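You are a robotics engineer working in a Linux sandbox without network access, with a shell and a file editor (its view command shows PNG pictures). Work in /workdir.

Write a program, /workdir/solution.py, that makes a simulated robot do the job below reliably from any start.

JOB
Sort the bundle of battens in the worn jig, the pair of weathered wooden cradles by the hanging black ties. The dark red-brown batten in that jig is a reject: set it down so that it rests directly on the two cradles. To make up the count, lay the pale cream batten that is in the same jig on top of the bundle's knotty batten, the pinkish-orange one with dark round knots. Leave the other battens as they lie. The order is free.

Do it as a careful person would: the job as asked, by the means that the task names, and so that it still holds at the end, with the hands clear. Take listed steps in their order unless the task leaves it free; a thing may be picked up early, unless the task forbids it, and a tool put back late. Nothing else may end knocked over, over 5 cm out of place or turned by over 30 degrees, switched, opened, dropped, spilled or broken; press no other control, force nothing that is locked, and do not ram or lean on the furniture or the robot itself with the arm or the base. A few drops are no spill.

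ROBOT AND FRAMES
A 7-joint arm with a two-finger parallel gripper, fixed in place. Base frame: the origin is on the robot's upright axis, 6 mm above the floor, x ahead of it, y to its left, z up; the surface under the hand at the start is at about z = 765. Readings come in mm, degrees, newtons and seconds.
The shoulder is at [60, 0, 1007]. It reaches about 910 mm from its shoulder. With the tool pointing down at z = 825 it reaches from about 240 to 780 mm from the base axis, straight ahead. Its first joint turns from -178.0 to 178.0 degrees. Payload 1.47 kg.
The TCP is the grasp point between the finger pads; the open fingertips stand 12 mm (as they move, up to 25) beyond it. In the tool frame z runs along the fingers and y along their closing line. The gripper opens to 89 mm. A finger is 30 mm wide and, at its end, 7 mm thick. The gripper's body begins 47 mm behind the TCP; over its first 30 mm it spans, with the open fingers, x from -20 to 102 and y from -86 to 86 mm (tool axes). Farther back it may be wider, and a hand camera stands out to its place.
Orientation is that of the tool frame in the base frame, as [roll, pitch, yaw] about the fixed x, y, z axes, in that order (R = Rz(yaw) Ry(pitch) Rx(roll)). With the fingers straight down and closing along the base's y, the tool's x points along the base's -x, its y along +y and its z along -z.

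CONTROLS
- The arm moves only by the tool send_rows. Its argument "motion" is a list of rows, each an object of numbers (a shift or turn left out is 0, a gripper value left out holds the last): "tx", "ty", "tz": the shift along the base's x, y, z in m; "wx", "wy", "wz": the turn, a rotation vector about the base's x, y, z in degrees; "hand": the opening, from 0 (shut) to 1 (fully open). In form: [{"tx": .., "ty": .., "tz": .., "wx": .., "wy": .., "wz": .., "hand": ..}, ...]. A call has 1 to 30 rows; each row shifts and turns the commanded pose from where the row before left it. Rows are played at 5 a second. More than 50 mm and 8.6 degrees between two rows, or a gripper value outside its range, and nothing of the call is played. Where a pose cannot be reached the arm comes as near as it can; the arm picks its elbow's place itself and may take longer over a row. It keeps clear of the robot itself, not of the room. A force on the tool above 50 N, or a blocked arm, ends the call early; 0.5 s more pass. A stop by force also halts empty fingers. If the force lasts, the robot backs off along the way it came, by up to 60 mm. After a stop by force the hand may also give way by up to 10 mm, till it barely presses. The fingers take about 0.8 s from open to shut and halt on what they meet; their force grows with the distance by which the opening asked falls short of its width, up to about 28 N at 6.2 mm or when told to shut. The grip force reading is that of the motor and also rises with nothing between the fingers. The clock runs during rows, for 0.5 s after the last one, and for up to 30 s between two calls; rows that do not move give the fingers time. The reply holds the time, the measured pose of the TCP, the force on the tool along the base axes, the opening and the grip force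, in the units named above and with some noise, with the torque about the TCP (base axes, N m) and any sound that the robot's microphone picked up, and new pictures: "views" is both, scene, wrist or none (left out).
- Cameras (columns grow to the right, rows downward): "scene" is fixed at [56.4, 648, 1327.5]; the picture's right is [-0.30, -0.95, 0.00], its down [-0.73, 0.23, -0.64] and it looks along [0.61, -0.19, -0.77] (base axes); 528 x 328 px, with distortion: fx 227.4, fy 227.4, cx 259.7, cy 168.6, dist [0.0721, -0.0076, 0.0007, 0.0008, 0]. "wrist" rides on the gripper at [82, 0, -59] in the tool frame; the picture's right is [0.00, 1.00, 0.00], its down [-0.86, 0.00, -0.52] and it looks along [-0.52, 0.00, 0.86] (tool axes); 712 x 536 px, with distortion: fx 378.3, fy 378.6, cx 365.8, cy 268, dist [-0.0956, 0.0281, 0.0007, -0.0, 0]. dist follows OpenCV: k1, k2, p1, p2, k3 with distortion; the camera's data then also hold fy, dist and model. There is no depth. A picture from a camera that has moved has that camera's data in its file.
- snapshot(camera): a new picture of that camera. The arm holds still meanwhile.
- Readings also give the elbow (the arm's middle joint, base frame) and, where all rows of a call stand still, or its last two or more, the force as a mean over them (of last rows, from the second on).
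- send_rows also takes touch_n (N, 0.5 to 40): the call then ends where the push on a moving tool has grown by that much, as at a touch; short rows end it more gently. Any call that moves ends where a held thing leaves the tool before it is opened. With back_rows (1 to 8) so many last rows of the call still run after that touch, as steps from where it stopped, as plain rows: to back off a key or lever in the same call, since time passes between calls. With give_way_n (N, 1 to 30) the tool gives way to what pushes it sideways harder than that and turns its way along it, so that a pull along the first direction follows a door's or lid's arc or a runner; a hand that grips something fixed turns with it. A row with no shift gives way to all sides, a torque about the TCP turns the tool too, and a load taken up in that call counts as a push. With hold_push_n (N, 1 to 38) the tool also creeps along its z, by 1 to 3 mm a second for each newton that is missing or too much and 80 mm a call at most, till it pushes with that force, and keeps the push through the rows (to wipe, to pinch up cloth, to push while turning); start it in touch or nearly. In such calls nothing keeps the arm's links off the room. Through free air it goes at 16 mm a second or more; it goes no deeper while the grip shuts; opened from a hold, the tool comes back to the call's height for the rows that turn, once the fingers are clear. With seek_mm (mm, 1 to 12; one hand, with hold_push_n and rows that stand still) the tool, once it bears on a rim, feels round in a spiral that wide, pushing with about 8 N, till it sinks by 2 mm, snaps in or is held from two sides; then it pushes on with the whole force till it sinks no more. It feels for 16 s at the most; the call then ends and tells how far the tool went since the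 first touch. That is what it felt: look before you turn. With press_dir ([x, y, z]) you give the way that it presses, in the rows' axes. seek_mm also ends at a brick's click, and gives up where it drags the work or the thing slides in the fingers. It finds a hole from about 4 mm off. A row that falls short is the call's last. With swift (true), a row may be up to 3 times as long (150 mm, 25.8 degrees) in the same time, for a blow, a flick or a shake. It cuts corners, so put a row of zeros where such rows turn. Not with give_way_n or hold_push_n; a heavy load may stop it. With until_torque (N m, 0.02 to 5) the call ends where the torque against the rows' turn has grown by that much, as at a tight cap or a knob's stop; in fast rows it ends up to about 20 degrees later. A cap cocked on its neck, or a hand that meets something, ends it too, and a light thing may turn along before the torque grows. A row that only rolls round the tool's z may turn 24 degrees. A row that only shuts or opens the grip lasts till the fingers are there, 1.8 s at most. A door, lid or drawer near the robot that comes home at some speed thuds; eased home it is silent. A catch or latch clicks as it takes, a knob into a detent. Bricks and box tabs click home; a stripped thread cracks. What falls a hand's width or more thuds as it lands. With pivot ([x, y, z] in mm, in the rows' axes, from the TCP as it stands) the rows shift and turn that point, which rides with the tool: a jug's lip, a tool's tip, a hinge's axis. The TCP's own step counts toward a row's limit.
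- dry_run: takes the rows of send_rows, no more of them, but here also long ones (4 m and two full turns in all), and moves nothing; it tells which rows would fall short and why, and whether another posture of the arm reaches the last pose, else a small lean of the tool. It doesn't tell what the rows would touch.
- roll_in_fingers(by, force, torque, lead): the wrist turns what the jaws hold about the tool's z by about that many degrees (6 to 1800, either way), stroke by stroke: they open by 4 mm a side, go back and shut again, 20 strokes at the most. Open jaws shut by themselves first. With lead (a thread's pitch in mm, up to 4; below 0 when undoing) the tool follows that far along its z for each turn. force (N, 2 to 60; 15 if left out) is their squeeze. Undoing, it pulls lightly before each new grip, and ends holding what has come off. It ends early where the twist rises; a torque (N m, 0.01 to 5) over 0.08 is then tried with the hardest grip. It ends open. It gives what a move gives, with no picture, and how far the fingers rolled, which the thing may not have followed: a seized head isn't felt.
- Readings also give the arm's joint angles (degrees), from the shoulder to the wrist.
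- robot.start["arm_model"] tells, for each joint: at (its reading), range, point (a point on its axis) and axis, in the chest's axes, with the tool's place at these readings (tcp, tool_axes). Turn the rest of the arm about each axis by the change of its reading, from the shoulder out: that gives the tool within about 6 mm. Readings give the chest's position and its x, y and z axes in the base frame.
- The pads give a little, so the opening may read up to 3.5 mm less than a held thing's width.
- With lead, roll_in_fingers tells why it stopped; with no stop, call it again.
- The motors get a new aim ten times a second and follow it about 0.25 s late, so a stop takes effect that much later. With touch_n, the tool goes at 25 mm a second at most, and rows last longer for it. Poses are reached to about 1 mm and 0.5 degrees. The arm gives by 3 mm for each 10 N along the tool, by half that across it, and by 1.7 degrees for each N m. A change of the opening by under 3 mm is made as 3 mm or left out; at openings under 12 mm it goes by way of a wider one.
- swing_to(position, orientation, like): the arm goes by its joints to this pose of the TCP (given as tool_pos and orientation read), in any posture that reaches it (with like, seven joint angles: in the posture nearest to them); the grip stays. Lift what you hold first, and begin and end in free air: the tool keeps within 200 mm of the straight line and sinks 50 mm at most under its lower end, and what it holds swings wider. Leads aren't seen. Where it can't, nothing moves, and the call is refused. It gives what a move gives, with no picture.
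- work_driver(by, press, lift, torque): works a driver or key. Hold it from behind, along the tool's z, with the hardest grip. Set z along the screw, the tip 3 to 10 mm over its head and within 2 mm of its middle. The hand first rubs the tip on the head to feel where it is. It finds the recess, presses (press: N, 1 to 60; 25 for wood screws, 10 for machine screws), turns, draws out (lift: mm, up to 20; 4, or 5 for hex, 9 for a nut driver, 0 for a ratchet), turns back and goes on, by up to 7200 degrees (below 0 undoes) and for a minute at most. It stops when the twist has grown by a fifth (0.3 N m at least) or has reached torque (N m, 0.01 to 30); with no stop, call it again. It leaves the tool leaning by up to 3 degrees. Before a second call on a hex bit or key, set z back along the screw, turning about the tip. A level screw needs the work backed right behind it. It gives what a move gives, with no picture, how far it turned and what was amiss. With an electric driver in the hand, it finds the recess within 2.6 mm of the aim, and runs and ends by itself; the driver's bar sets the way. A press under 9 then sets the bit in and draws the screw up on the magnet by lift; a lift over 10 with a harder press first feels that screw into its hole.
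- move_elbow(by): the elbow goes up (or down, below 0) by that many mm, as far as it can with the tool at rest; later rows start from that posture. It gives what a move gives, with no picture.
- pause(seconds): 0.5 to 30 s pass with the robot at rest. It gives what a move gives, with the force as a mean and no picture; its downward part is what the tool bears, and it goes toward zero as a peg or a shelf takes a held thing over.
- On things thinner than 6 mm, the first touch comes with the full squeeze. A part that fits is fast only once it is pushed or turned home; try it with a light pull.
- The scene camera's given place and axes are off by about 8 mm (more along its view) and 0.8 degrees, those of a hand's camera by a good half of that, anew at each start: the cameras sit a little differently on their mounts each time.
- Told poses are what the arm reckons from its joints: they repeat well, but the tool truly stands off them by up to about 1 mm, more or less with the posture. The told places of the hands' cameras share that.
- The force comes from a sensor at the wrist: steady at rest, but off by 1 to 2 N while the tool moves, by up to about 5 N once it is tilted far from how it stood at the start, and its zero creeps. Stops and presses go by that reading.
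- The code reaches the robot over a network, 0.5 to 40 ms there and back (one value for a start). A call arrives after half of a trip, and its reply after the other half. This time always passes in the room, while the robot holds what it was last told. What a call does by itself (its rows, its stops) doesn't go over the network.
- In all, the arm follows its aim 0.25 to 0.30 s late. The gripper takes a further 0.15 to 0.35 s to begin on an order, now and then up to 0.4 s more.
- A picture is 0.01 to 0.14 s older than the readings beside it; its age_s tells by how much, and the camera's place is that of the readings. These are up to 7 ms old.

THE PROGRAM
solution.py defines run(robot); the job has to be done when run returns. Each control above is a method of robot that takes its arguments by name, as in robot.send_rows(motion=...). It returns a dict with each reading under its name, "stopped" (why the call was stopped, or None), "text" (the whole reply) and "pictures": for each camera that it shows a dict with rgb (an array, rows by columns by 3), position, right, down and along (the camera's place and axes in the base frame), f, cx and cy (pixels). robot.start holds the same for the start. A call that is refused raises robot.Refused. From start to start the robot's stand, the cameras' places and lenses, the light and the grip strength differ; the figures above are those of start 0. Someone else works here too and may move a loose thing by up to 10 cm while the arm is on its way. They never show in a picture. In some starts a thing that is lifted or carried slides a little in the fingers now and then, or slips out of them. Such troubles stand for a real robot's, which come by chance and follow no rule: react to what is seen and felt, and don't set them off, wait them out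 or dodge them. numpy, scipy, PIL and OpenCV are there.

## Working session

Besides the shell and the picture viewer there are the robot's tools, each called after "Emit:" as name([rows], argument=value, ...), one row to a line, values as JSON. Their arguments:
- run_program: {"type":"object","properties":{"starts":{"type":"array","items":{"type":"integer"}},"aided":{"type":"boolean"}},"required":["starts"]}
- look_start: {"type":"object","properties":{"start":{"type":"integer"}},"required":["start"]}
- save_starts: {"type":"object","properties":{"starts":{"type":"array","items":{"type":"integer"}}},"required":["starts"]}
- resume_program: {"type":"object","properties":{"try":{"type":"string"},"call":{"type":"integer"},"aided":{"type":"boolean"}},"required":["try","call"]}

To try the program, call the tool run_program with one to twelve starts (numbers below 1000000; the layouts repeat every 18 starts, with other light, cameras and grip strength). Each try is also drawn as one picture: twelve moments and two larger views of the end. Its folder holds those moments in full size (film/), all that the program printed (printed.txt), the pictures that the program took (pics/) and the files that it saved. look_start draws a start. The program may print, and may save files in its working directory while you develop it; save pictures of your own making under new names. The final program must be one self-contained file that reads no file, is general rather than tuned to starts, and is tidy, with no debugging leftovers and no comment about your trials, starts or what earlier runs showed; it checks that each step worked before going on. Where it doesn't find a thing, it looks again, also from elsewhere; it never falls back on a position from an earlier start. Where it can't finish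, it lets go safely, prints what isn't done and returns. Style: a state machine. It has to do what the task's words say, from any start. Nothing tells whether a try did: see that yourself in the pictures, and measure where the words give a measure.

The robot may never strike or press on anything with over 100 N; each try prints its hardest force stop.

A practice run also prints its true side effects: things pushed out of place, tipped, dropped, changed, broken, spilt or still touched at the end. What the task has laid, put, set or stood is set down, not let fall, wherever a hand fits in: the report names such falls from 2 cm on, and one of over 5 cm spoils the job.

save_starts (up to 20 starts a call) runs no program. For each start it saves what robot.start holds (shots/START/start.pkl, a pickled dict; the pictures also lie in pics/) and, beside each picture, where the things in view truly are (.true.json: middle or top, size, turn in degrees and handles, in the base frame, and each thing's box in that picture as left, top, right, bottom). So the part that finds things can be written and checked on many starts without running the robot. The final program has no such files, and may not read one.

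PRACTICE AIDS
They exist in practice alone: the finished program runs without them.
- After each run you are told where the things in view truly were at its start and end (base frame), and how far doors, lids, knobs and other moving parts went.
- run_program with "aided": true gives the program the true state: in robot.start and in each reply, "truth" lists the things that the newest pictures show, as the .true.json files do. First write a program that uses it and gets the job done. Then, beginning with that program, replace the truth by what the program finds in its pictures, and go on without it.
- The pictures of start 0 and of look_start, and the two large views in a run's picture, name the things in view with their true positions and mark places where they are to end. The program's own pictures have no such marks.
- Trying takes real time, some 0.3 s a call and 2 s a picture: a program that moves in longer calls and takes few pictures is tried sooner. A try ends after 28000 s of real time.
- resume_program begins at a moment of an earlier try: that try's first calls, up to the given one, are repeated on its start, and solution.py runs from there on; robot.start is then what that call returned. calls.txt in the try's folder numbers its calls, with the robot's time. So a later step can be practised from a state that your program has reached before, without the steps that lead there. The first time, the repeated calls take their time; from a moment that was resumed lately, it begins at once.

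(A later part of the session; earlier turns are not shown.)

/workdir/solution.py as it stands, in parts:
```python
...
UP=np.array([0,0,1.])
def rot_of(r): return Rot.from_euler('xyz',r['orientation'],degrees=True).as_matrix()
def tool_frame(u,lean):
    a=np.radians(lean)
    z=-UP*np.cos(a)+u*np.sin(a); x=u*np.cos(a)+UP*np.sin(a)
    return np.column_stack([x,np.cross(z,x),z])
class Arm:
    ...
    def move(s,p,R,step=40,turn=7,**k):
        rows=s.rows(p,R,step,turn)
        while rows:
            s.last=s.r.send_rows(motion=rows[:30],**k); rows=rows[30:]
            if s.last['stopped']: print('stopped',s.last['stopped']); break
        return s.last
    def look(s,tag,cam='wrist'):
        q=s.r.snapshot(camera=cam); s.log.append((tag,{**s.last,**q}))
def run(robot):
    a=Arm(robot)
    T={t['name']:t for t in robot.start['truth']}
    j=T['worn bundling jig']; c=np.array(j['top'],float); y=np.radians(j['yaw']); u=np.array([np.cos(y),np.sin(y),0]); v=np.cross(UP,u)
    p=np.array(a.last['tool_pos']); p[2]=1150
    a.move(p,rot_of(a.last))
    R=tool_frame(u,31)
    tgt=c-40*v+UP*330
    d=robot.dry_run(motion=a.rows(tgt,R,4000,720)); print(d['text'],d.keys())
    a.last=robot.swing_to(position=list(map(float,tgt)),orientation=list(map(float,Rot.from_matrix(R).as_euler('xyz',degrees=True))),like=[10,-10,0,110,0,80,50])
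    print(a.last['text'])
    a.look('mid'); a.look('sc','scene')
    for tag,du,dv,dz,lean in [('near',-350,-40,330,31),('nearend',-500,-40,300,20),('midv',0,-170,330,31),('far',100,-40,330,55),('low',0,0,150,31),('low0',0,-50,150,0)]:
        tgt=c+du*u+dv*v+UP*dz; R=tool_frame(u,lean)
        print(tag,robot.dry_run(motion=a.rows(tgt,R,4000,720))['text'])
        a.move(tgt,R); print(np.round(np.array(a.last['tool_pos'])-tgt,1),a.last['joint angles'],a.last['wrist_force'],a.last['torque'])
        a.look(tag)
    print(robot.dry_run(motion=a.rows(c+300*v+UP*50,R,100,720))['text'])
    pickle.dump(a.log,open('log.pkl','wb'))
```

View /workdir/dbg/a0.png

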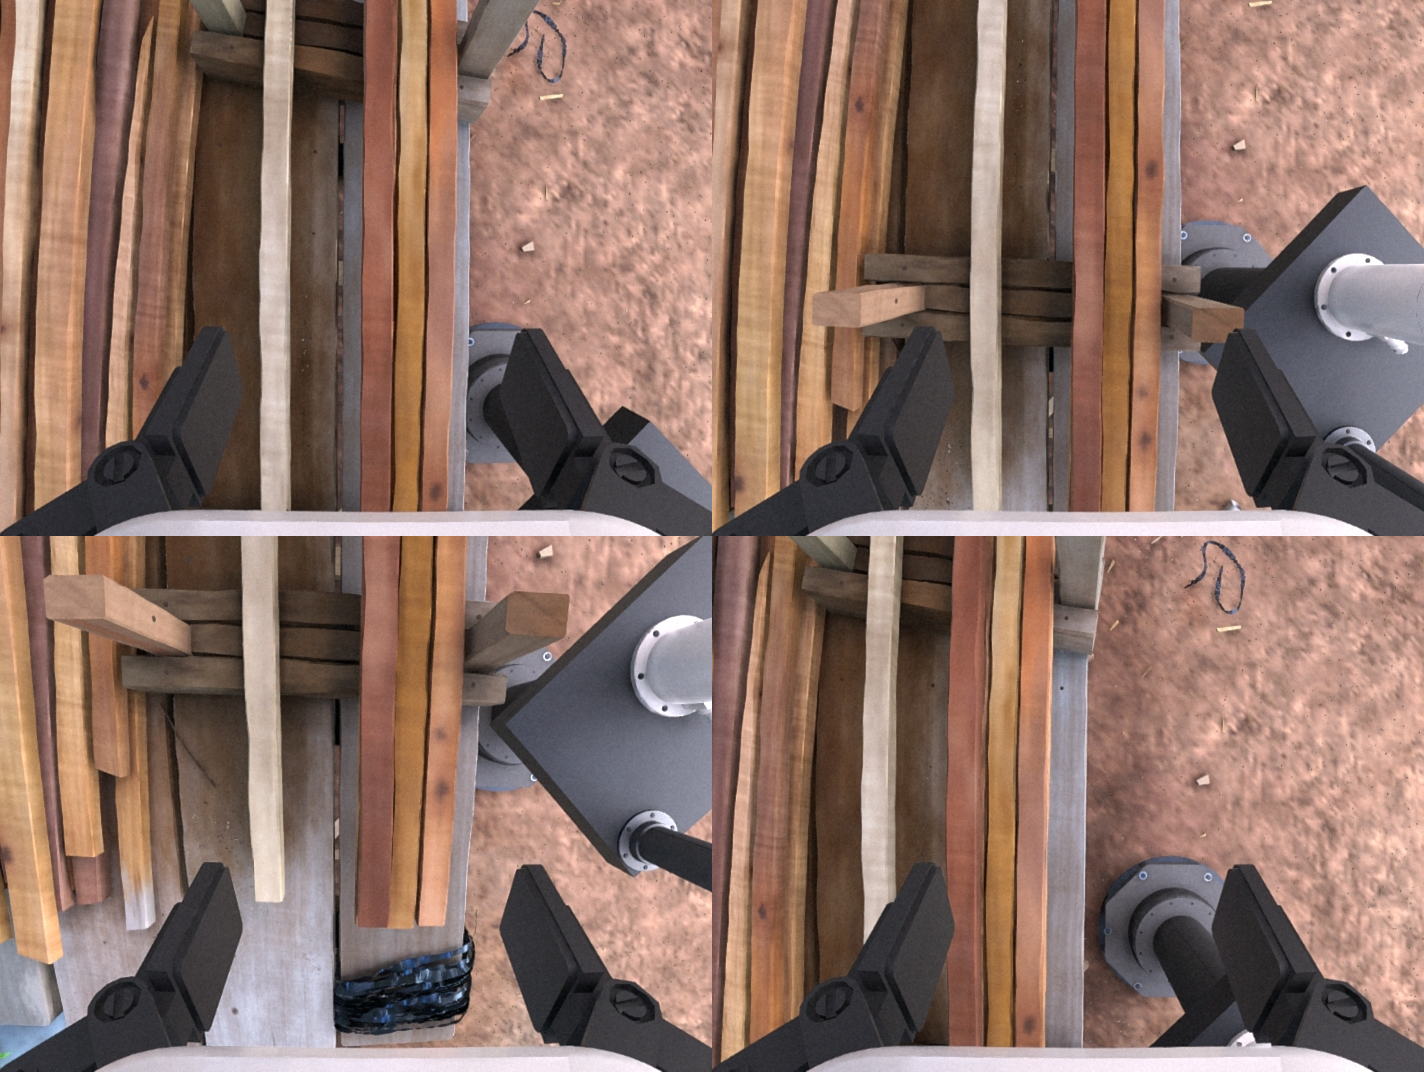

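View /workdir/dbg/a1.png

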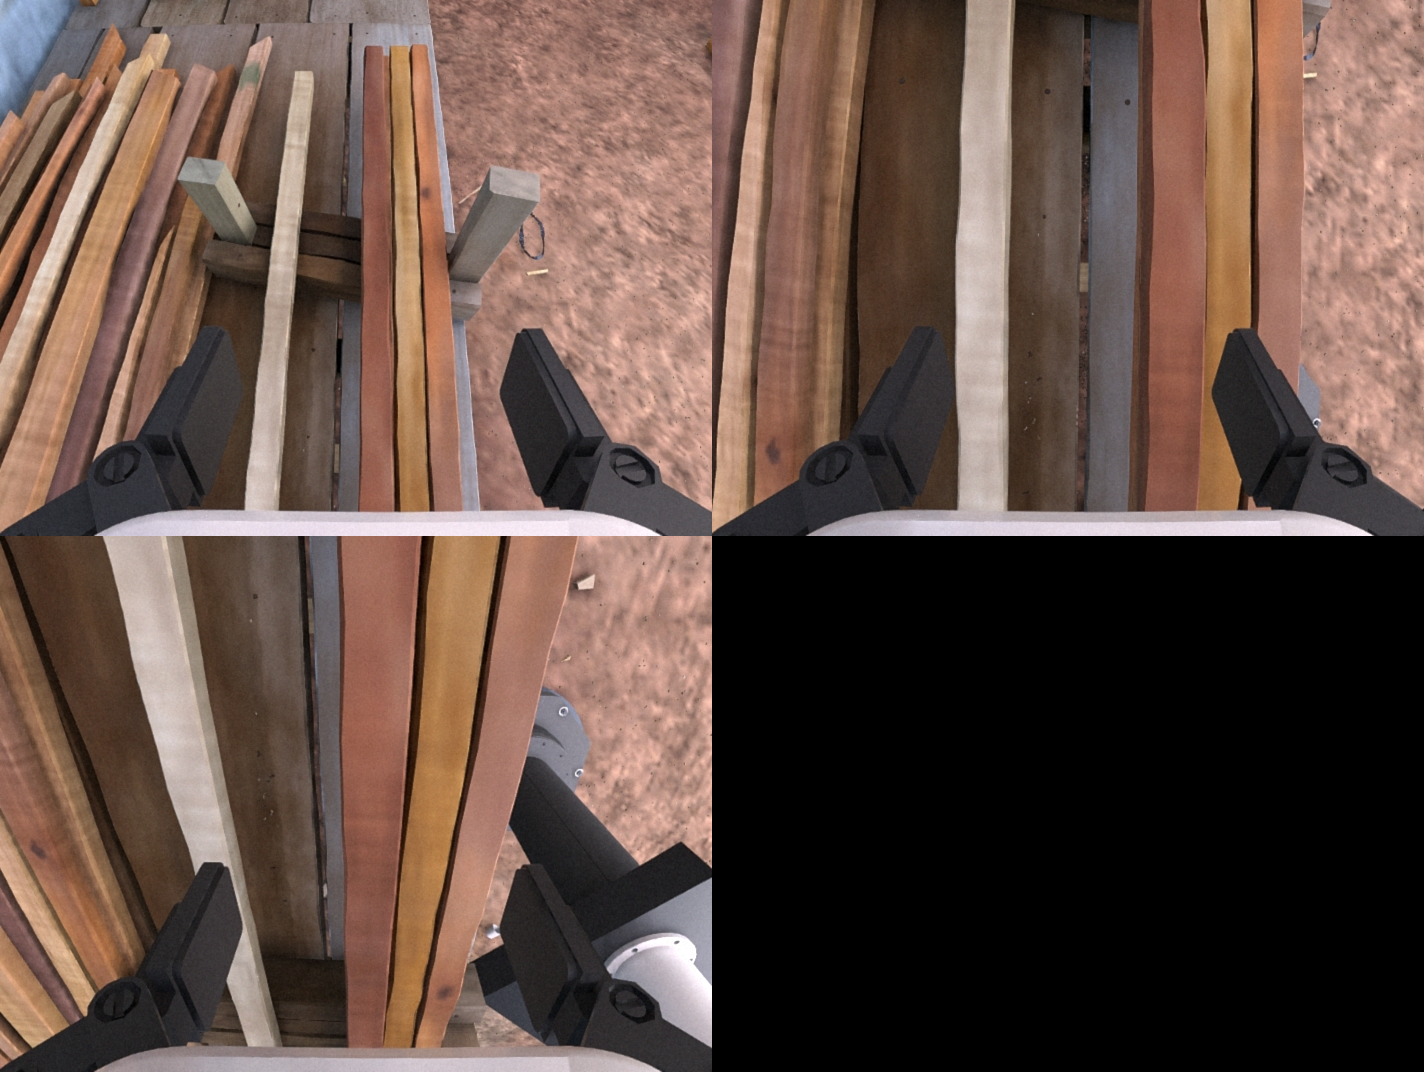

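View /workdir/runs/003_start0/film.png

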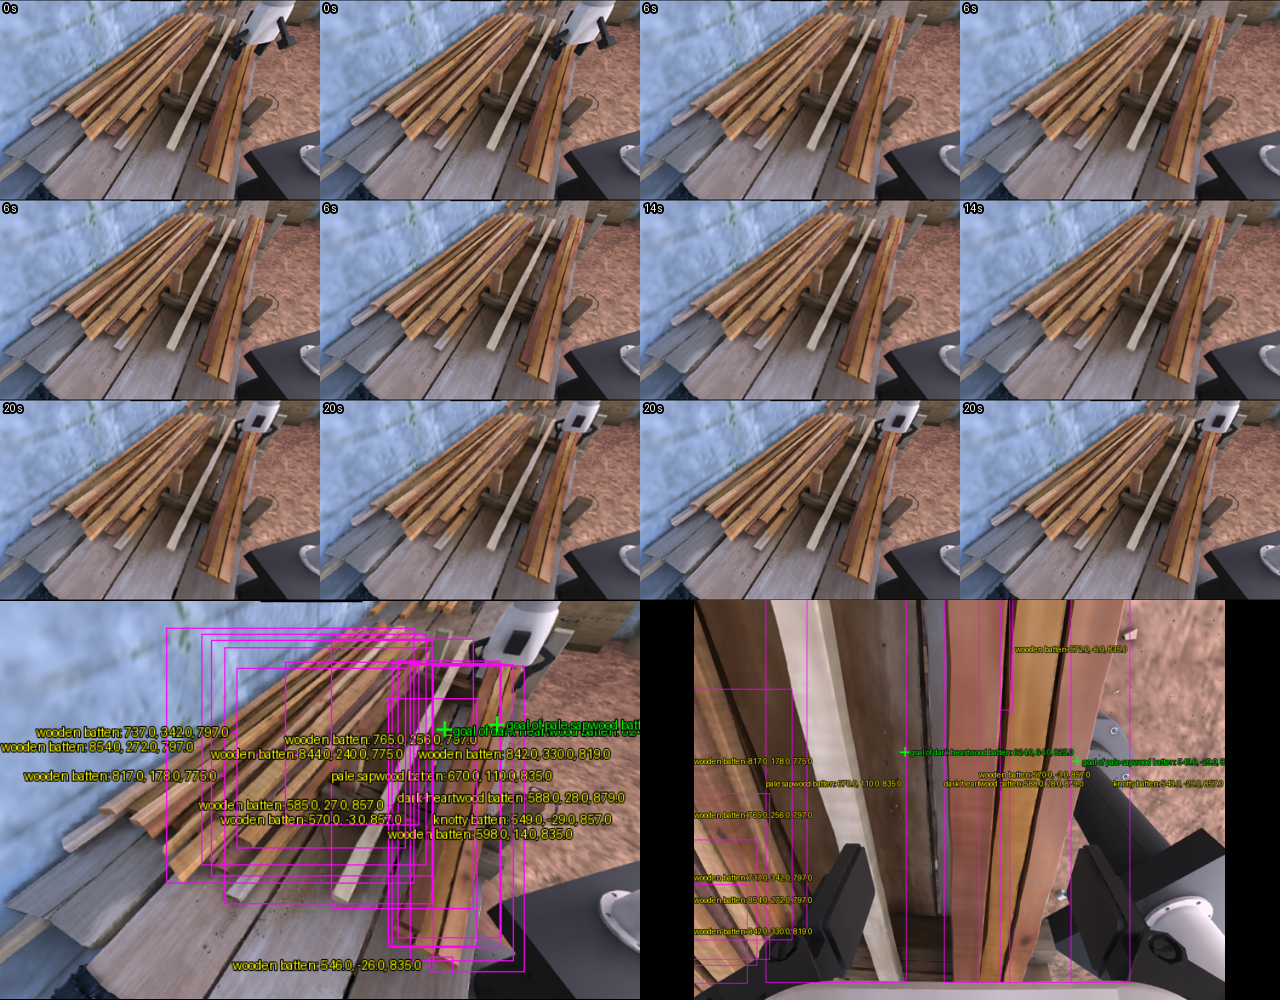

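```bash
cd /workdir; python3 - <<'E'
s=open('solution.py').read()
head=s[:s.index('def run(robot)')]
open('head.py','w').write(head)
open('solution.py','w').write(head+'''
def run(robot):
    a=Arm(robot)
    T={t['name']:t for t in robot.start['truth']}
    j=T['worn bundling jig']; c=np.array(j['top'],float); y=np.radians(j['yaw']); u=np.array([np.cos(y),np.sin(y),0]); v=np.cross(UP,u)
    p=np.array(a.last['tool_pos']); p[2]=1150
    a.move(p,rot_of(a.last))
    R=tool_frame(u,0)
    tgt=c-40*v+UP*250
    a.last=robot.swing_to(position=list(map(float,tgt)),orientation=list(map(float,Rot.from_matrix(R).as_euler('xyz',degrees=True))),like=[10,-10,0,110,0,80,50])
    def rep(tag):
        a.last=robot.pause(seconds=0.6); l=a.last
        d=np.array(l['tool_pos'])-c; F=np.array(l['wrist_force']); M=np.array(l['torque'])
        print(tag,'t',l['clock'],'uvz',np.round([d@u,d@v,d[2]],1),l['orientation'],'F',np.round([F@u,F@v,F[2]],2),'M',np.round([M@u,M@v,M[2]],3),l['grip_width'],l['grasp_force'])
    def truth(tag):
        a.look(tag,'scene')
        for t in a.log[-1][1]['truth']:
            if t['name'][:4] in('dark','pale','knot'):
                d=np.array(t['centre'])-c; print('    ',t['name'],np.round([d@u,d@v,d[2]],1),t['yaw'],t['tilt'],t['foot_top_z'])
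    def hand(w):
        a.last=robot.send_rows(motion=[{'hand':w/88.8}])
    dk=np.array(T['dark heartwood batten']['centre']); pl=np.array(T['pale sapwood batten']['centre']); kn=np.array(T['knotty batten']['centre'])
    hand(15)
    a.move(dk+UP*50,R); rep('above')
    a.move(dk+UP*25,R,step=2,touch_n=2); print(a.last['text']); rep('touch')
    a.move(dk+UP*80,R); hand(56)
    for nm,b in(('dark',dk),('pale',pl)):
      for off in (0,20,45):
        g=b+u*off+UP*17
        a.move(g+UP*70,R); a.move(g+UP*30,R); a.move(g,R,step=10); rep(nm+' at grip %d'%off)
        hand(0); rep('closed')
        for h in (4,10,20):
            a.move(g+UP*h,R,step=4); rep('lift %d'%h)
        truth('lifted'); a.look('held')
        a.last=robot.pause(seconds=3); rep('later'); truth('later')
        a.move(g-UP*5,R,step=2,touch_n=3); print(a.last['stopped']); rep('down')
        hand(56); rep('open'); a.move(g+UP*70,R); truth('after')
    pickle.dump(a.log,open('log.pkl','wb'))
''')
E
```

```text
(no output)
```

Emit:
run_program(starts=[0], aided=true)

```text
start 0: the program ran to its end; ended at 171 s after 147 calls; force stops 0; side effects: none; picture: runs/004_start0/film.png
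truly, at the start (base frame, mm): dark heartwood batten middle [588.0, 28.0, 879.0], turned -45.0 degrees; worn bundling jig top [624.0, 64.0, 825.0], turned -45.0 degrees; pale sapwood batten middle [670.0, 110.0, 835.0], turned -45.0 degrees; knotty batten middle [549.0, -29.0, 857.0], turned -46.0 degrees; wooden batten middle [585.0, 27.0, 857.0], turned -46.0 degrees; wooden batten middle [570.0, -3.0, 857.0], turned -46.0 degrees; wooden batten middle [572.0, -6.0, 835.0], turned -46.0 degrees; wooden batten middle [598.0, 14.0, 835.0], turned -46.0 degrees; wooden batten middle [546.0, -26.0, 835.0], turned -46.0 degrees; wooden batten middle [737.0, 342.0, 797.0], turned -49.0 degrees; bark splinter middle [424.0, 518.0, 766.0], turned -45.0 degrees; wooden batten middle [765.0, 256.0, 797.0], turned -48.0 degrees
truly, at the end (base frame, mm): dark heartwood batten middle [589.0, 27.0, 879.0], turned -45.0 degrees; worn bundling jig top [624.0, 64.0, 825.0], turned -45.0 degrees; pale sapwood batten middle [669.0, 110.0, 835.0], turned -45.0 degrees; knotty batten middle [549.0, -29.0, 857.0], turned -46.0 degrees; wooden batten middle [585.0, 27.0, 857.0], turned -46.0 degrees; wooden batten middle [598.0, 14.0, 835.0], turned -46.0 degrees; wooden batten middle [570.0, -3.0, 857.0], turned -46.0 degrees; wooden batten middle [546.0, -26.0, 835.0], turned -46.0 degrees; wooden batten middle [817.0, 178.0, 775.0], turned -48.0 degrees; wooden batten middle [765.0, 256.0, 797.0], turned -48.0 degrees; wooden batten middle [844.0, 240.0, 775.0], turned -49.0 degrees; wooden batten middle [854.0, 272.0, 797.0], turned -49.0 degrees; wooden batten middle [842.0, 330.0, 819.0], turned -48.0 degrees; wooden batten middle [901.0, 290.0, 775.0], turned -46.0 degrees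; wooden batten middle [924.0, 306.0, 797.0], turned -46.0 degrees; wooden batten middle [908.0, 346.0, 819.0], turned -47.0 degrees
ol changed by as much as was asked; the commanded pose now lies on the row's line, as far along as the tool got
stopped in row 13: the force on the tool changed by as much as was asked; the commanded pose now lies on the row's line, as far along as the tool got
down t 141.8 uvz [19.  64.6 26.6] [-179.9, 0.1, -45.1] F [ 0.64 -0.21 -5.2 ] M [ 0.035 -0.035 -0.01 ] 32.0 28.0
open t 144.1 uvz [19.  64.6 26.6] [-179.9, 0.1, -45.1] F [ 0.57 -0.14  0.  ] M [0.028 0.071 0.   ] 55.5 0.1
     dark heartwood batten [  1.4 -50.9  54. ] -45.0 0 [868.0, 890.0]
     pale sapwood batten [-0.7 64.3 10. ] -45.0 0 [824.0, 846.0]
     knotty batten [  12.7 -118.8   32. ] -46.0 0 [846.0, 868.0]
pale at grip 45 t 149.3 uvz [45.3 65.2 27.2] [179.7, -0.2, -45.1] F [ 0.78 -0.35  0.4 ] M [0.064 0.12  0.01 ] 55.5 0.1
closed t 152.0 uvz [45.3 65.2 27.2] [179.8, -0.2, -45.0] F [ 0.64 -0.64  0.7 ] M [-0.007  0.163  0.01 ] 32.0 28.4
lift 4 t 153.9 uvz [44.4 65.2 29.3] [-179.9, -0.4, -45.1] F [ 0.49 -0.35 -5.4 ] M [ 0.049 -0.191  0.   ] 32.0 27.7
lift 10 t 156.1 uvz [45.4 65.6 38.7] [179.8, 0.6, -44.9] F [ 0.35 -0.21 -5.5 ] M [ 0.021 -0.205  0.03 ] 32.0 28.3
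lift 20 t 158.3 uvz [44.5 65.  47. ] [-179.9, 0.1, -44.9] F [ 0.78 -0.21 -5.3 ] M [ 0.028 -0.141  0.   ] 32.0 28.3
     dark heartwood batten [  1.4 -50.9  54. ] -45.0 0 [868.0, 890.0]
     pale sapwood batten [-1.4 65.1 30. ] -45.0 0 [843.0, 867.0]
     knotty batten [  12.7 -118.8   32. ] -46.0 0 [846.0, 868.0]
later t 163.0 uvz [44.5 65.  47. ] [-179.9, 0.1, -44.9] F [ 0.64 -0.21 -5.3 ] M [ 0.028 -0.156  0.   ] 32.0 28.1
     dark heartwood batten [  1.4 -50.9  54. ] -45.0 0 [868.0, 890.0]
     pale sapwood batten [-1.4 65.1 30. ] -45.0 0 [844.0, 867.0]
     knotty batten [  12.7 -118.8   32. ] -46.0 0 [846.0, 868.0]
stopped stopped in row 13: the force on the tool changed by as much as was asked; the commanded pose now lies on the row's line, as far along as the tool got
stopped in row 13: the force on the tool changed by as much as was asked; the commanded pose now lies on the row's line, as far along as the tool got
down t 167.4 uvz [44.9 64.6 27.1] [-179.9, 0.2, -44.9] F [ 0.57 -0.42 -5.2 ] M [ 0.057 -0.184  0.02 ] 32.0 27.6
open t 169.6 uvz [44.4 64.8 26.8] [179.8, -0.1, -44.9] F [ 0.71 -0.28  0.5 ] M [0.049 0.106 0.   ] 55.5 0.0
     dark heartwood batten [  1.4 -50.9  54. ] -45.0 0 [868.0, 890.0]
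     pale sapwood batten [-0.7 64.3 10. ] -45.0 0 [824.0, 846.0]
     knotty batten [  12.7 -118.8   32. ] -46.0 0 [846.0, 868.0]
```

```bash
cd /workdir; cat runs/004*/printed.txt
```

```text
above t 9.8 uvz [  0.4 -51.4 104.5] [179.9, -0.1, -45.1] F [0.07 0.07 0.2 ] M [0.007 0.007 0.01 ] 14.8 0.2
stopped stopped in row 9: the force on the tool changed by as much as was asked; the commanded pose now lies on the row's line, as far along as the tool got
clock: 12.0
tool_pos: [588.6, 27.5, 915.8]
orientation: [-179.7, 0.1, -44.6]
wrist_force: [-0.3, -0.2, 0.9]
torque: [0.02, 0.02, 0.0]
grip_width: 14.8
grasp_force: 0.1
joint angles: [8.3, 13.9, -5.9, 108.2, 2.0, 57.7, 46.1]
elbow: [180.9, 12.1, 1279.1]
joints allow a turn about the tool's z of: [130.0, -230.0]
chest position: [0.1, 0.2, 1007.1]
chest axes: [[1.0, 0.0, 0.0], [0.0, 1.0, 0.0], [0.0, 0.0, 1.0]]
stopped in row 9: the force on the tool changed by as much as was asked; the commanded pose now lies on the row's line, as far along as the tool got
touch t 13.1 uvz [  0.8 -50.8  90.8] [-179.6, 0.1, -44.6] F [ 0.07 -0.07  0.4 ] M [0.014 0.014 0.01 ] 14.8 0.0
dark at grip 0 t 20.0 uvz [ -0.4 -51.   71. ] [-179.8, 0.0, -45.2] F [ 0.28 -0.14  0.2 ] M [-0.007  0.035 -0.01 ] 56.5 0.0
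closed t 22.4 uvz [ -0.2 -51.   71.1] [180.0, -0.2, -45.2] F [0.21 1.34 0.3 ] M [ 0.021  0.049 -0.01 ] 32.0 27.8
lift 4 t 24.3 uvz [ -0.3 -51.1  72.8] [179.7, 0.1, -45.2] F [ 0.21 -0.07 -5.4 ] M [ 0.021 -0.092  0.01 ] 32.0 27.5
lift 10 t 26.6 uvz [ -0.4 -50.6  81.9] [180.0, 0.2, -44.7] F [ 0.28 -0.   -5.8 ] M [0.    0.085 0.06 ] 32.0 28.0
lift 20 t 28.9 uvz [  0.3 -51.2  91.1] [-179.8, 0.0, -45.0] F [ 0.35 -0.21 -5.7 ] M [0.042 0.099 0.04 ] 32.0 28.5
     dark heartwood batten [  0.7 -51.6  75. ] -45.0 0 [888.0, 912.0]
     pale sapwood batten [ 0.  65.1 10. ] -45.0 0 [824.0, 846.0]
     knotty batten [  12.7 -118.8   32. ] -46.0 0 [846.0, 868.0]
later t 33.6 uvz [  0.5 -51.3  91. ] [-179.8, 0.0, -45.1] F [ 0.35 -0.21 -5.6 ] M [0.035 0.049 0.   ] 32.0 28.1
     dark heartwood batten [  0.7 -51.6  75. ] -45.0 0 [889.0, 911.0]
     pale sapwood batten [ 0.  65.1 10. ] -45.0 0 [824.0, 846.0]
     knotty batten [  12.7 -118.8   32. ] -46.0 0 [846.0, 868.0]
stopped stopped in row 13: the force on the tool changed by as much as was asked; the commanded pose now lies on the row's line, as far along as the tool got
stopped in row 13: the force on the tool changed by as much as was asked; the commanded pose now lies on the row's line, as far along as the tool got
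down t 37.9 uvz [  0.7 -50.9  71.1] [-179.8, 0.0, -45.1] F [ 0.35 -0.07 -5.3 ] M [0.021 0.064 0.   ] 32.0 28.0
open t 40.1 uvz [  0.7 -50.9  71.2] [-179.8, 0.0, -45.1] F [ 0.42 -0.28 -0.2 ] M [0.042 0.057 0.   ] 55.5 0.0
     dark heartwood batten [  1.4 -50.9  54. ] -45.0 0 [868.0, 890.0]
     pale sapwood batten [ 0.  65.1 10. ] -45.0 0 [824.0, 846.0]
     knotty batten [  12.7 -118.8   32. ] -46.0 0 [846.0, 868.0]
dark at grip 20 t 45.2 uvz [ 19.9 -50.9  70.7] [179.8, -0.1, -45.2] F [0.35 0.07 0.2 ] M [-0.007  0.049  0.01 ] 55.5 0.0
closed t 47.6 uvz [ 19.9 -50.8  70.7] [179.8, -0.1, -45.2] F [0.14 0.42 0.1 ] M [-0.021  0.021 -0.01 ] 32.0 28.1
lift 4 t 49.7 uvz [ 19.7 -50.6  72.9] [179.8, -0.3, -44.7] F [ 0.21 -0.21 -5.4 ] M [ 0.028 -0.071  0.   ] 32.0 28.1
lift 10 t 51.9 uvz [ 20.  -51.3  82.8] [-179.7, 0.4, -45.1] F [ 0.21 -0.21 -5.6 ] M [ 0.035 -0.064 -0.02 ] 32.0 28.0
lift 20 t 54.1 uvz [ 20.3 -50.3  90.1] [179.8, 0.0, -45.0] F [ 0.64  0.07 -5.7 ] M [-0.    -0.014  0.   ] 32.0 27.5
     dark heartwood batten [  1.4 -50.9  74. ] -45.0 0 [887.0, 911.0]
     pale sapwood batten [ 0.  65.1 10. ] -45.0 0 [824.0, 846.0]
     knotty batten [  12.7 -118.8   32. ] -46.0 0 [846.0, 868.0]
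later t 58.8 uvz [ 20.2 -50.3  90.1] [179.8, 0.0, -45.0] F [ 0.64  0.07 -5.7 ] M [-0.007 -0.007  0.   ] 32.0 28.2
     dark heartwood batten [  1.4 -50.9  74. ] -45.0 0 [887.0, 911.0]
     pale sapwood batten [ 0.  65.1 10. ] -45.0 0 [824.0, 846.0]
     knotty batten [  12.7 -118.8   32. ] -46.0 0 [846.0, 868.0]
stopped stopped in row 13: the force on the tool changed by as much as was asked; the commanded pose now lies on the row's line, as far along as the tool got
stopped in row 13: the force on the tool changed by as much as was asked; the commanded pose now lies on the row's line, as far along as the tool got
down t 63.1 uvz [ 20.9 -50.3  70.9] [179.8, 0.0, -45.0] F [ 0.28 -0.   -5.4 ] M [-0.    -0.113  0.   ] 32.0 28.1
open t 65.3 uvz [ 20.4 -50.5  70.9] [-179.9, 0.0, -45.0] F [ 0.64 -0.21 -0.1 ] M [0.042 0.099 0.   ] 55.5 0.0
     dark heartwood batten [  2.1 -50.2  54. ] -45.0 0 [868.0, 890.0]
     pale sapwood batten [ 0.  65.1 10. ] -45.0 0 [824.0, 846.0]
     knotty batten [  12.7 -118.8   32. ] -46.0 0 [846.0, 868.0]
dark at grip 45 t 70.3 uvz [ 45.3 -50.7  71.4] [-179.9, -0.1, -45.0] F [ 0.28 -0.    0.1 ] M [0.    0.042 0.01 ] 55.5 0.0
closed t 73.5 uvz [ 45.3 -50.6  71.6] [-179.8, -0.1, -45.0] F [ 0.28 -0.    0.2 ] M [-0.028  0.099  0.03 ] 32.0 27.9
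lift 4 t 75.4 uvz [ 45.3 -50.9  72.9] [180.0, 0.0, -45.0] F [ 0.57 -0.14 -5.7 ] M [ 0.014 -0.156  0.   ] 32.0 27.7
lift 10 t 77.6 uvz [ 44.6 -51.3  82.8] [180.0, 0.0, -45.0] F [ 0.42 -0.14 -5.8 ] M [ 0.014 -0.184  0.   ] 32.0 28.2
lift 20 t 79.9 uvz [ 45.  -51.1  90.9] [179.9, 0.0, -45.0] F [ 0.49 -0.35 -5.9 ] M [ 0.049 -0.163  0.   ] 32.0 28.0
     dark heartwood batten [  1.4 -50.9  74. ] -45.0 0 [888.0, 910.0]
     pale sapwood batten [ 0.  65.1 10. ] -45.0 0 [824.0, 846.0]
     knotty batten [  12.7 -118.8   32. ] -46.0 0 [846.0, 868.0]
later t 84.5 uvz [ 45.  -51.1  91. ] [180.0, 0.0, -45.0] F [ 0.64 -0.21 -6.1 ] M [ 0.028 -0.156  0.   ] 32.0 27.4
     dark heartwood batten [  1.4 -50.9  74. ] -45.0 0 [888.0, 910.0]
     pale sapwood batten [ 0.  65.1 10. ] -45.0 0 [824.0, 846.0]
     knotty batten [  12.7 -118.8   32. ] -46.0 0 [846.0, 868.0]
stopped stopped in row 12: the force on the tool changed by as much as was asked; the commanded pose now lies on the row's line, as far along as the tool got
stopped in row 12: the force on the tool changed by as much as was asked; the commanded pose now lies on the row's line, as far along as the tool got
down t 88.5 uvz [ 45.5 -50.5  72.1] [180.0, 0.1, -45.0] F [ 0.71 -0.   -5.6 ] M [ 0.021 -0.233 -0.02 ] 32.0 28.1
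open t 91.0 uvz [ 44.6 -50.8  72. ] [180.0, 0.1, -45.0] F [0.49 0.07 0.1 ] M [-0.021  0.064 -0.01 ] 55.5 0.0
     dark heartwood batten [  1.4 -50.9  54. ] -45.0 0 [868.0, 890.0]
     pale sapwood batten [ 0.  65.1 10. ] -45.0 0 [824.0, 846.0]
     knotty batten [  12.7 -118.8   32. ] -46.0 0 [846.0, 868.0]
pale at grip 0 t 96.5 uvz [ 0.1 64.8 27.4] [-179.9, -0.3, -45.0] F [ 0.49 -0.07 -0.1 ] M [0.007 0.064 0.01 ] 55.5 0.1
closed t 99.4 uvz [-0.  64.9 27.5] [-179.9, -0.3, -45.0] F [ 0.07 -0.64 -0.1 ] M [ 0.057 -0.057 -0.07 ] 32.0 27.6
lift 4 t 101.2 uvz [ 0.3 65.1 28.6] [-179.9, 0.1, -45.1] F [ 0.35 -0.49 -5.6 ] M [0.071 0.042 0.   ] 32.0 27.4
lift 10 t 103.5 uvz [ 0.2 65.1 38.7] [-179.9, 0.1, -45.1] F [ 0.57 -0.14 -5.9 ] M [0.014 0.085 0.   ] 32.0 28.4
lift 20 t 105.7 uvz [ 0.1 64.9 47.2] [-179.9, 0.1, -45.1] F [ 0.57 -0.14 -5.7 ] M [0.014 0.085 0.   ] 32.0 28.1
     dark heartwood batten [  1.4 -50.9  54. ] -45.0 0 [868.0, 890.0]
     pale sapwood batten [ 0.  65.1 30. ] -45.0 0 [843.0, 868.0]
     knotty batten [  12.7 -118.8   32. ] -46.0 0 [846.0, 868.0]
later t 110.4 uvz [ 0.1 64.8 47.2] [-179.9, 0.1, -45.1] F [ 0.42 -0.14 -5.7 ] M [0.028 0.071 0.   ] 32.0 27.5
     dark heartwood batten [  1.4 -50.9  54. ] -45.0 0 [868.0, 890.0]
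     pale sapwood batten [ 0.  65.1 30. ] -45.0 0 [842.0, 868.0]
     knotty batten [  12.7 -118.8   32. ] -46.0 0 [846.0, 868.0]
stopped stopped in row 13: the force on the tool changed by as much as was asked; the commanded pose now lies on the row's line, as far along as the tool got
stopped in row 13: the force on the tool changed by as much as was asked; the commanded pose now lies on the row's line, as far along as the tool got
down t 114.7 uvz [-0.4 65.3 27.6] [179.8, -0.1, -44.9] F [ 0.49  0.07 -5.4 ] M [-0.007  0.064  0.   ] 32.0 27.7
open t 117.2 uvz [-0.4 65.3 27.5] [179.8, -0.1, -44.9] F [ 0.42 -0.14  0.2 ] M [0.014 0.071 0.   ] 55.5 0.2
     dark heartwood batten [  1.4 -50.9  54. ] -45.0 0 [868.0, 890.0]
     pale sapwood batten [ 0.  65.1 10. ] -45.0 0 [824.0, 846.0]
     knotty batten [  12.7 -118.8   32. ] -46.0 0 [846.0, 868.0]
pale at grip 20 t 123.8 uvz [19.9 64.6 26.4] [179.9, -0.1, -44.9] F [ 0.64 -0.35 -0.2 ] M [ 0.049  0.092 -0.01 ] 55.5 0.0
closed t 126.3 uvz [19.6 64.7 26.5] [-179.8, 0.0, -45.1] F [-1.06 -0.78  1.3 ] M [0.127 0.198 0.07 ] 32.0 27.7
lift 4 t 128.3 uvz [20.5 65.8 28.7] [-179.8, -0.2, -45.2] F [ 0.71 -0.42 -5.6 ] M [ 0.057 -0.     0.   ] 32.0 27.7
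lift 10 t 130.6 uvz [19.5 64.2 38.8] [179.6, 0.0, -44.8] F [ 0.49 -0.35 -5.4 ] M [ 0.049 -0.035  0.   ] 32.0 28.3
lift 20 t 132.8 uvz [20.3 65.7 46.6] [-180.0, 0.0, -44.8] F [ 0.57 -0.42 -5.5 ] M [ 0.057 -0.028  0.   ] 32.0 27.6
     dark heartwood batten [  1.4 -50.9  54. ] -45.0 0 [868.0, 890.0]
     pale sapwood batten [ 0.7 65.8 31. ] -45.0 0 [844.0, 867.0]
     knotty batten [  12.7 -118.8   32. ] -46.0 0 [846.0, 868.0]
later t 137.5 uvz [20.3 65.7 46.6] [-180.0, 0.0, -44.8] F [ 0.49 -0.49 -5.4 ] M [ 0.064 -0.035  0.   ] 32.0 27.9
     dark heartwood batten [  1.4 -50.9  54. ] -45.0 0 [868.0, 890.0]
     pale sapwood batten [ 0.7 65.8 31. ] -45.0 0 [844.0, 867.0]
     knotty batten [  12.7 -118.8   32. ] -46.0 0 [846.0, 868.0]
stopped stopped in row 13: the force on the tool changed by as much as was asked; the commanded pose now lies on the row's line, as far along as the tool got
stopped in row 13: the force on the tool changed by as much as was asked; the commanded pose now lies on the row's line, as far along as the tool got
down t 141.8 uvz [19.  64.6 26.6] [-179.9, 0.1, -45.1] F [ 0.64 -0.21 -5.2 ] M [ 0.035 -0.035 -0.01 ] 32.0 28.0
open t 144.1 uvz [19.  64.6 26.6] [-179.9, 0.1, -45.1] F [ 0.57 -0.14  0.  ] M [0.028 0.071 0.   ] 55.5 0.1
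     dark heartwood batten [  1.4 -50.9  54. ] -45.0 0 [868.0, 890.0]
     pale sapwood batten [-0.7 64.3 10. ] -45.0 0 [824.0, 846.0]
     knotty batten [  12.7 -118.8   32. ] -46.0 0 [846.0, 868.0]
pale at grip 45 t 149.3 uvz [45.3 65.2 27.2] [179.7, -0.2, -45.1] F [ 0.78 -0.35  0.4 ] M [0.064 0.12  0.01 ] 55.5 0.1
closed t 152.0 uvz [45.3 65.2 27.2] [179.8, -0.2, -45.0] F [ 0.64 -0.64  0.7 ] M [-0.007  0.163  0.01 ] 32.0 28.4
lift 4 t 153.9 uvz [44.4 65.2 29.3] [-179.9, -0.4, -45.1] F [ 0.49 -0.35 -5.4 ] M [ 0.049 -0.191  0.   ] 32.0 27.7
lift 10 t 156.1 uvz [45.4 65.6 38.7] [179.8, 0.6, -44.9] F [ 0.35 -0.21 -5.5 ] M [ 0.021 -0.205  0.03 ] 32.0 28.3
lift 20 t 158.3 uvz [44.5 65.  47. ] [-179.9, 0.1, -44.9] F [ 0.78 -0.21 -5.3 ] M [ 0.028 -0.141  0.   ] 32.0 28.3
     dark heartwood batten [  1.4 -50.9  54. ] -45.0 0 [868.0, 890.0]
     pale sapwood batten [-1.4 65.1 30. ] -45.0 0 [843.0, 867.0]
     knotty batten [  12.7 -118.8   32. ] -46.0 0 [846.0, 868.0]
later t 163.0 uvz [44.5 65.  47. ] [-179.9, 0.1, -44.9] F [ 0.64 -0.21 -5.3 ] M [ 0.028 -0.156  0.   ] 32.0 28.1
     dark heartwood batten [  1.4 -50.9  54. ] -45.0 0 [868.0, 890.0]
     pale sapwood batten [-1.4 65.1 30. ] -45.0 0 [844.0, 867.0]
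     knotty batten [  12.7 -118.8   32. ] -46.0 0 [846.0, 868.0]
stopped stopped in row 13: the force on the tool changed by as much as was asked; the commanded pose now lies on the row's line, as far along as the tool got
stopped in row 13: the force on the tool changed by as much as was asked; the commanded pose now lies on the row's line, as far along as the tool got
down t 167.4 uvz [44.9 64.6 27.1] [-179.9, 0.2, -44.9] F [ 0.57 -0.42 -5.2 ] M [ 0.057 -0.184  0.02 ] 32.0 27.6
open t 169.6 uvz [44.4 64.8 26.8] [179.8, -0.1, -44.9] F [ 0.71 -0.28  0.5 ] M [0.049 0.106 0.   ] 55.5 0.0
     dark heartwood batten [  1.4 -50.9  54. ] -45.0 0 [868.0, 890.0]
     pale sapwood batten [-0.7 64.3 10. ] -45.0 0 [824.0, 846.0]
     knotty batten [  12.7 -118.8   32. ] -46.0 0 [846.0, 868.0]
```

```bash
cd /workdir; cat head.py > solution.py; cat >> solution.py <<'E'
def span(p,R):
    d=np.array(p)-247*R[:,2]-[60,0,1007]; al=d@R[:,2]
    return np.hypot(np.sqrt(d@d-al*al)-76,al)
def run(robot):
    a=Arm(robot)
    T={t['name']:t for t in robot.start['truth']}
    j=T['worn bundling jig']; c=np.array(j['top'],float); y=np.radians(j['yaw']); u=np.array([np.cos(y),np.sin(y),0]); v=np.cross(UP,u)
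    a.log.append(('start',robot.start))
    seen={}
    def note(tag):
        for t in a.last['truth']:
            if t['name'][:4] in('dark','pale','knot'):
                T[t['name']]=t
                d=np.array(t['centre'])-c; s=(tuple(t['centre']),t['yaw'],t['tilt'])
                if seen.get(t['name'])!=s: print('   ',tag,a.last['clock'],t['name'][:5],np.round([d@u,d@v,d[2]],1),t['yaw']-j['yaw'],t['tilt'],t['foot_top_z'])
                seen[t['name']]=s
    def rep(tag):
        a.last=robot.pause(seconds=0.6); l=a.last
        d=np.array(l['tool_pos'])-c; F=np.array(l['wrist_force']); M=np.array(l['torque'])
        print(tag,'t',l['clock'],'uvz',np.round([d@u,d@v,d[2]],1),'F',np.round([F@u,F@v,F[2]],2),'M',np.round([M@u,M@v,M[2]],3),l['grip_width'],l['grasp_force'],l['joint angles']); note(tag)
        return F[2]
    def hand(w):
        a.last=robot.send_rows(motion=[{'hand':w/88.8}])
    def swing(p,R):
        az=np.degrees(np.arctan2(p[1],p[0]-60)); yaw=np.degrees(np.arctan2(R[1,0],R[0,0]))
        a.last=robot.swing_to(position=list(map(float,p)),orientation=list(map(float,Rot.from_matrix(R).as_euler('xyz',degrees=True))),like=[az,-10,0,110,0,80,(az-yaw+180)%360-180])
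    note('start')
    p=np.array(a.last['tool_pos']); p[2]=1200
    a.move(p,rot_of(a.last))
    swing(np.array([560,0,1330.]),tool_frame(np.array([1,0,0.]),31)); note('high'); a.look('high'); a.look('sc','scene')
    def view(tag,du,dv,dz,lean,roll=0,spin=0):
        R=Rot.from_rotvec(u*roll,degrees=True).as_matrix()@Rot.from_rotvec(UP*spin,degrees=True).as_matrix()@tool_frame(u,lean)
        tgt=c+du*u+dv*v+UP*dz-R@[86,0,-65]
        if span(tgt,R)>640: print(tag,'span',span(tgt,R))
        a.move(tgt,R); e=np.linalg.norm(np.array(a.last['tool_pos'])-tgt)
        if e>3: print(tag,'short',e,a.last['joint angles'])
        note(tag); a.look(tag)
    view('mid',0,-40,430,31)
    view('far',150,-40,430,50)
    view('spin',0,-120,430,31,0,60)
    view('side',0,-220,400,31,20)
    view('near',-380,-40,430,20)
    view('mid2',0,20,400,25)
    for nm in('pale sapwood batten','dark heartwood batten'):
      for attempt in range(3):
        note('plan')
        b=np.array(T[nm]['centre'],float)
        kn=T['knotty batten']
        if nm[0]=='p': goal=np.array(kn['centre'])+UP*22-13*u; gy=j['yaw']-0.7
        else: goal=c+v*15+UP*11; gy=j['yaw']
        def fr(yaw,lean): return tool_frame(np.array([np.cos(np.radians(yaw)),np.sin(np.radians(yaw)),0]),lean)
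        for lean in range(0,41,5):
            off=min(lean,30)
            if max(span(b-off*u+UP*h,fr(j['yaw'],lean)) for h in(17,100))<640 and span(goal-off*u+UP*17,fr(gy,lean))<640: break
        print('lean',lean)
        def grip_point(b,R): return b-off*u+UP*(-11+3)+UP*15*np.sin(np.radians(lean))-25*R[:,2]
        R=fr(T[nm]['yaw'],lean); g=grip_point(b,R)
        a.move(g+UP*110,R); note('over'); a.look('over'+nm[:4]); hand(56)
        b=np.array(T[nm]['centre'],float); R=fr(T[nm]['yaw'],lean); g=grip_point(b,R)
        a.move(g+UP*45,R); note('over2'); a.look('over2'+nm[:4])
        b=np.array(T[nm]['centre'],float); R=fr(T[nm]['yaw'],lean); g=grip_point(b,R)
        a.move(g+UP*35,R);a.move(g,R,step=10); f0=rep('at grip'); hand(0)
        a.move(g+UP*8,R,step=4); rep('lift')
        top=c[2]+66+12+g[2]-(b[2]-11)
        a.move([g[0],g[1],top],R,step=12); rep('up'); a.look('held'+nm[:4])
        R2=fr(gy,lean); g2=grip_point(goal,R2)
        a.move([g2[0],g2[1],top],R2,step=12); rep('across'); a.look('across'+nm[:4]); a.look('sc','scene')
        if a.last['grip_width']<25:
            print('LOST'); a.last=robot.pause(seconds=1); note('lost'); hand(56); a.move(np.array(a.last['tool_pos'])+UP*100,R); view('lost',0,-40,430,31); a.look('sc','scene'); continue
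        a.move(g2+UP*8,R2,step=12); rep('low')
        a.move(g2-UP*6,R2,step=2,touch_n=4); f=rep('touch')
        for k in range(5):
            if f>f0-1: break
            a.last=robot.send_rows(motion=[{'tz':-0.001}]); f=rep('push')
        hand(52); rep('open'); a.move(np.array(a.last['tool_pos'])+UP*110,R2); a.look('after'+nm[:4]); note('after')
        break
      view('mid_'+nm[:4],0,-40,430,31)
    view('far_end',150,-40,430,50)
    view('near_end',-380,-40,430,20)
    pickle.dump(a.log,open('log.pkl','wb'))
E
```

```text
(no output)
```

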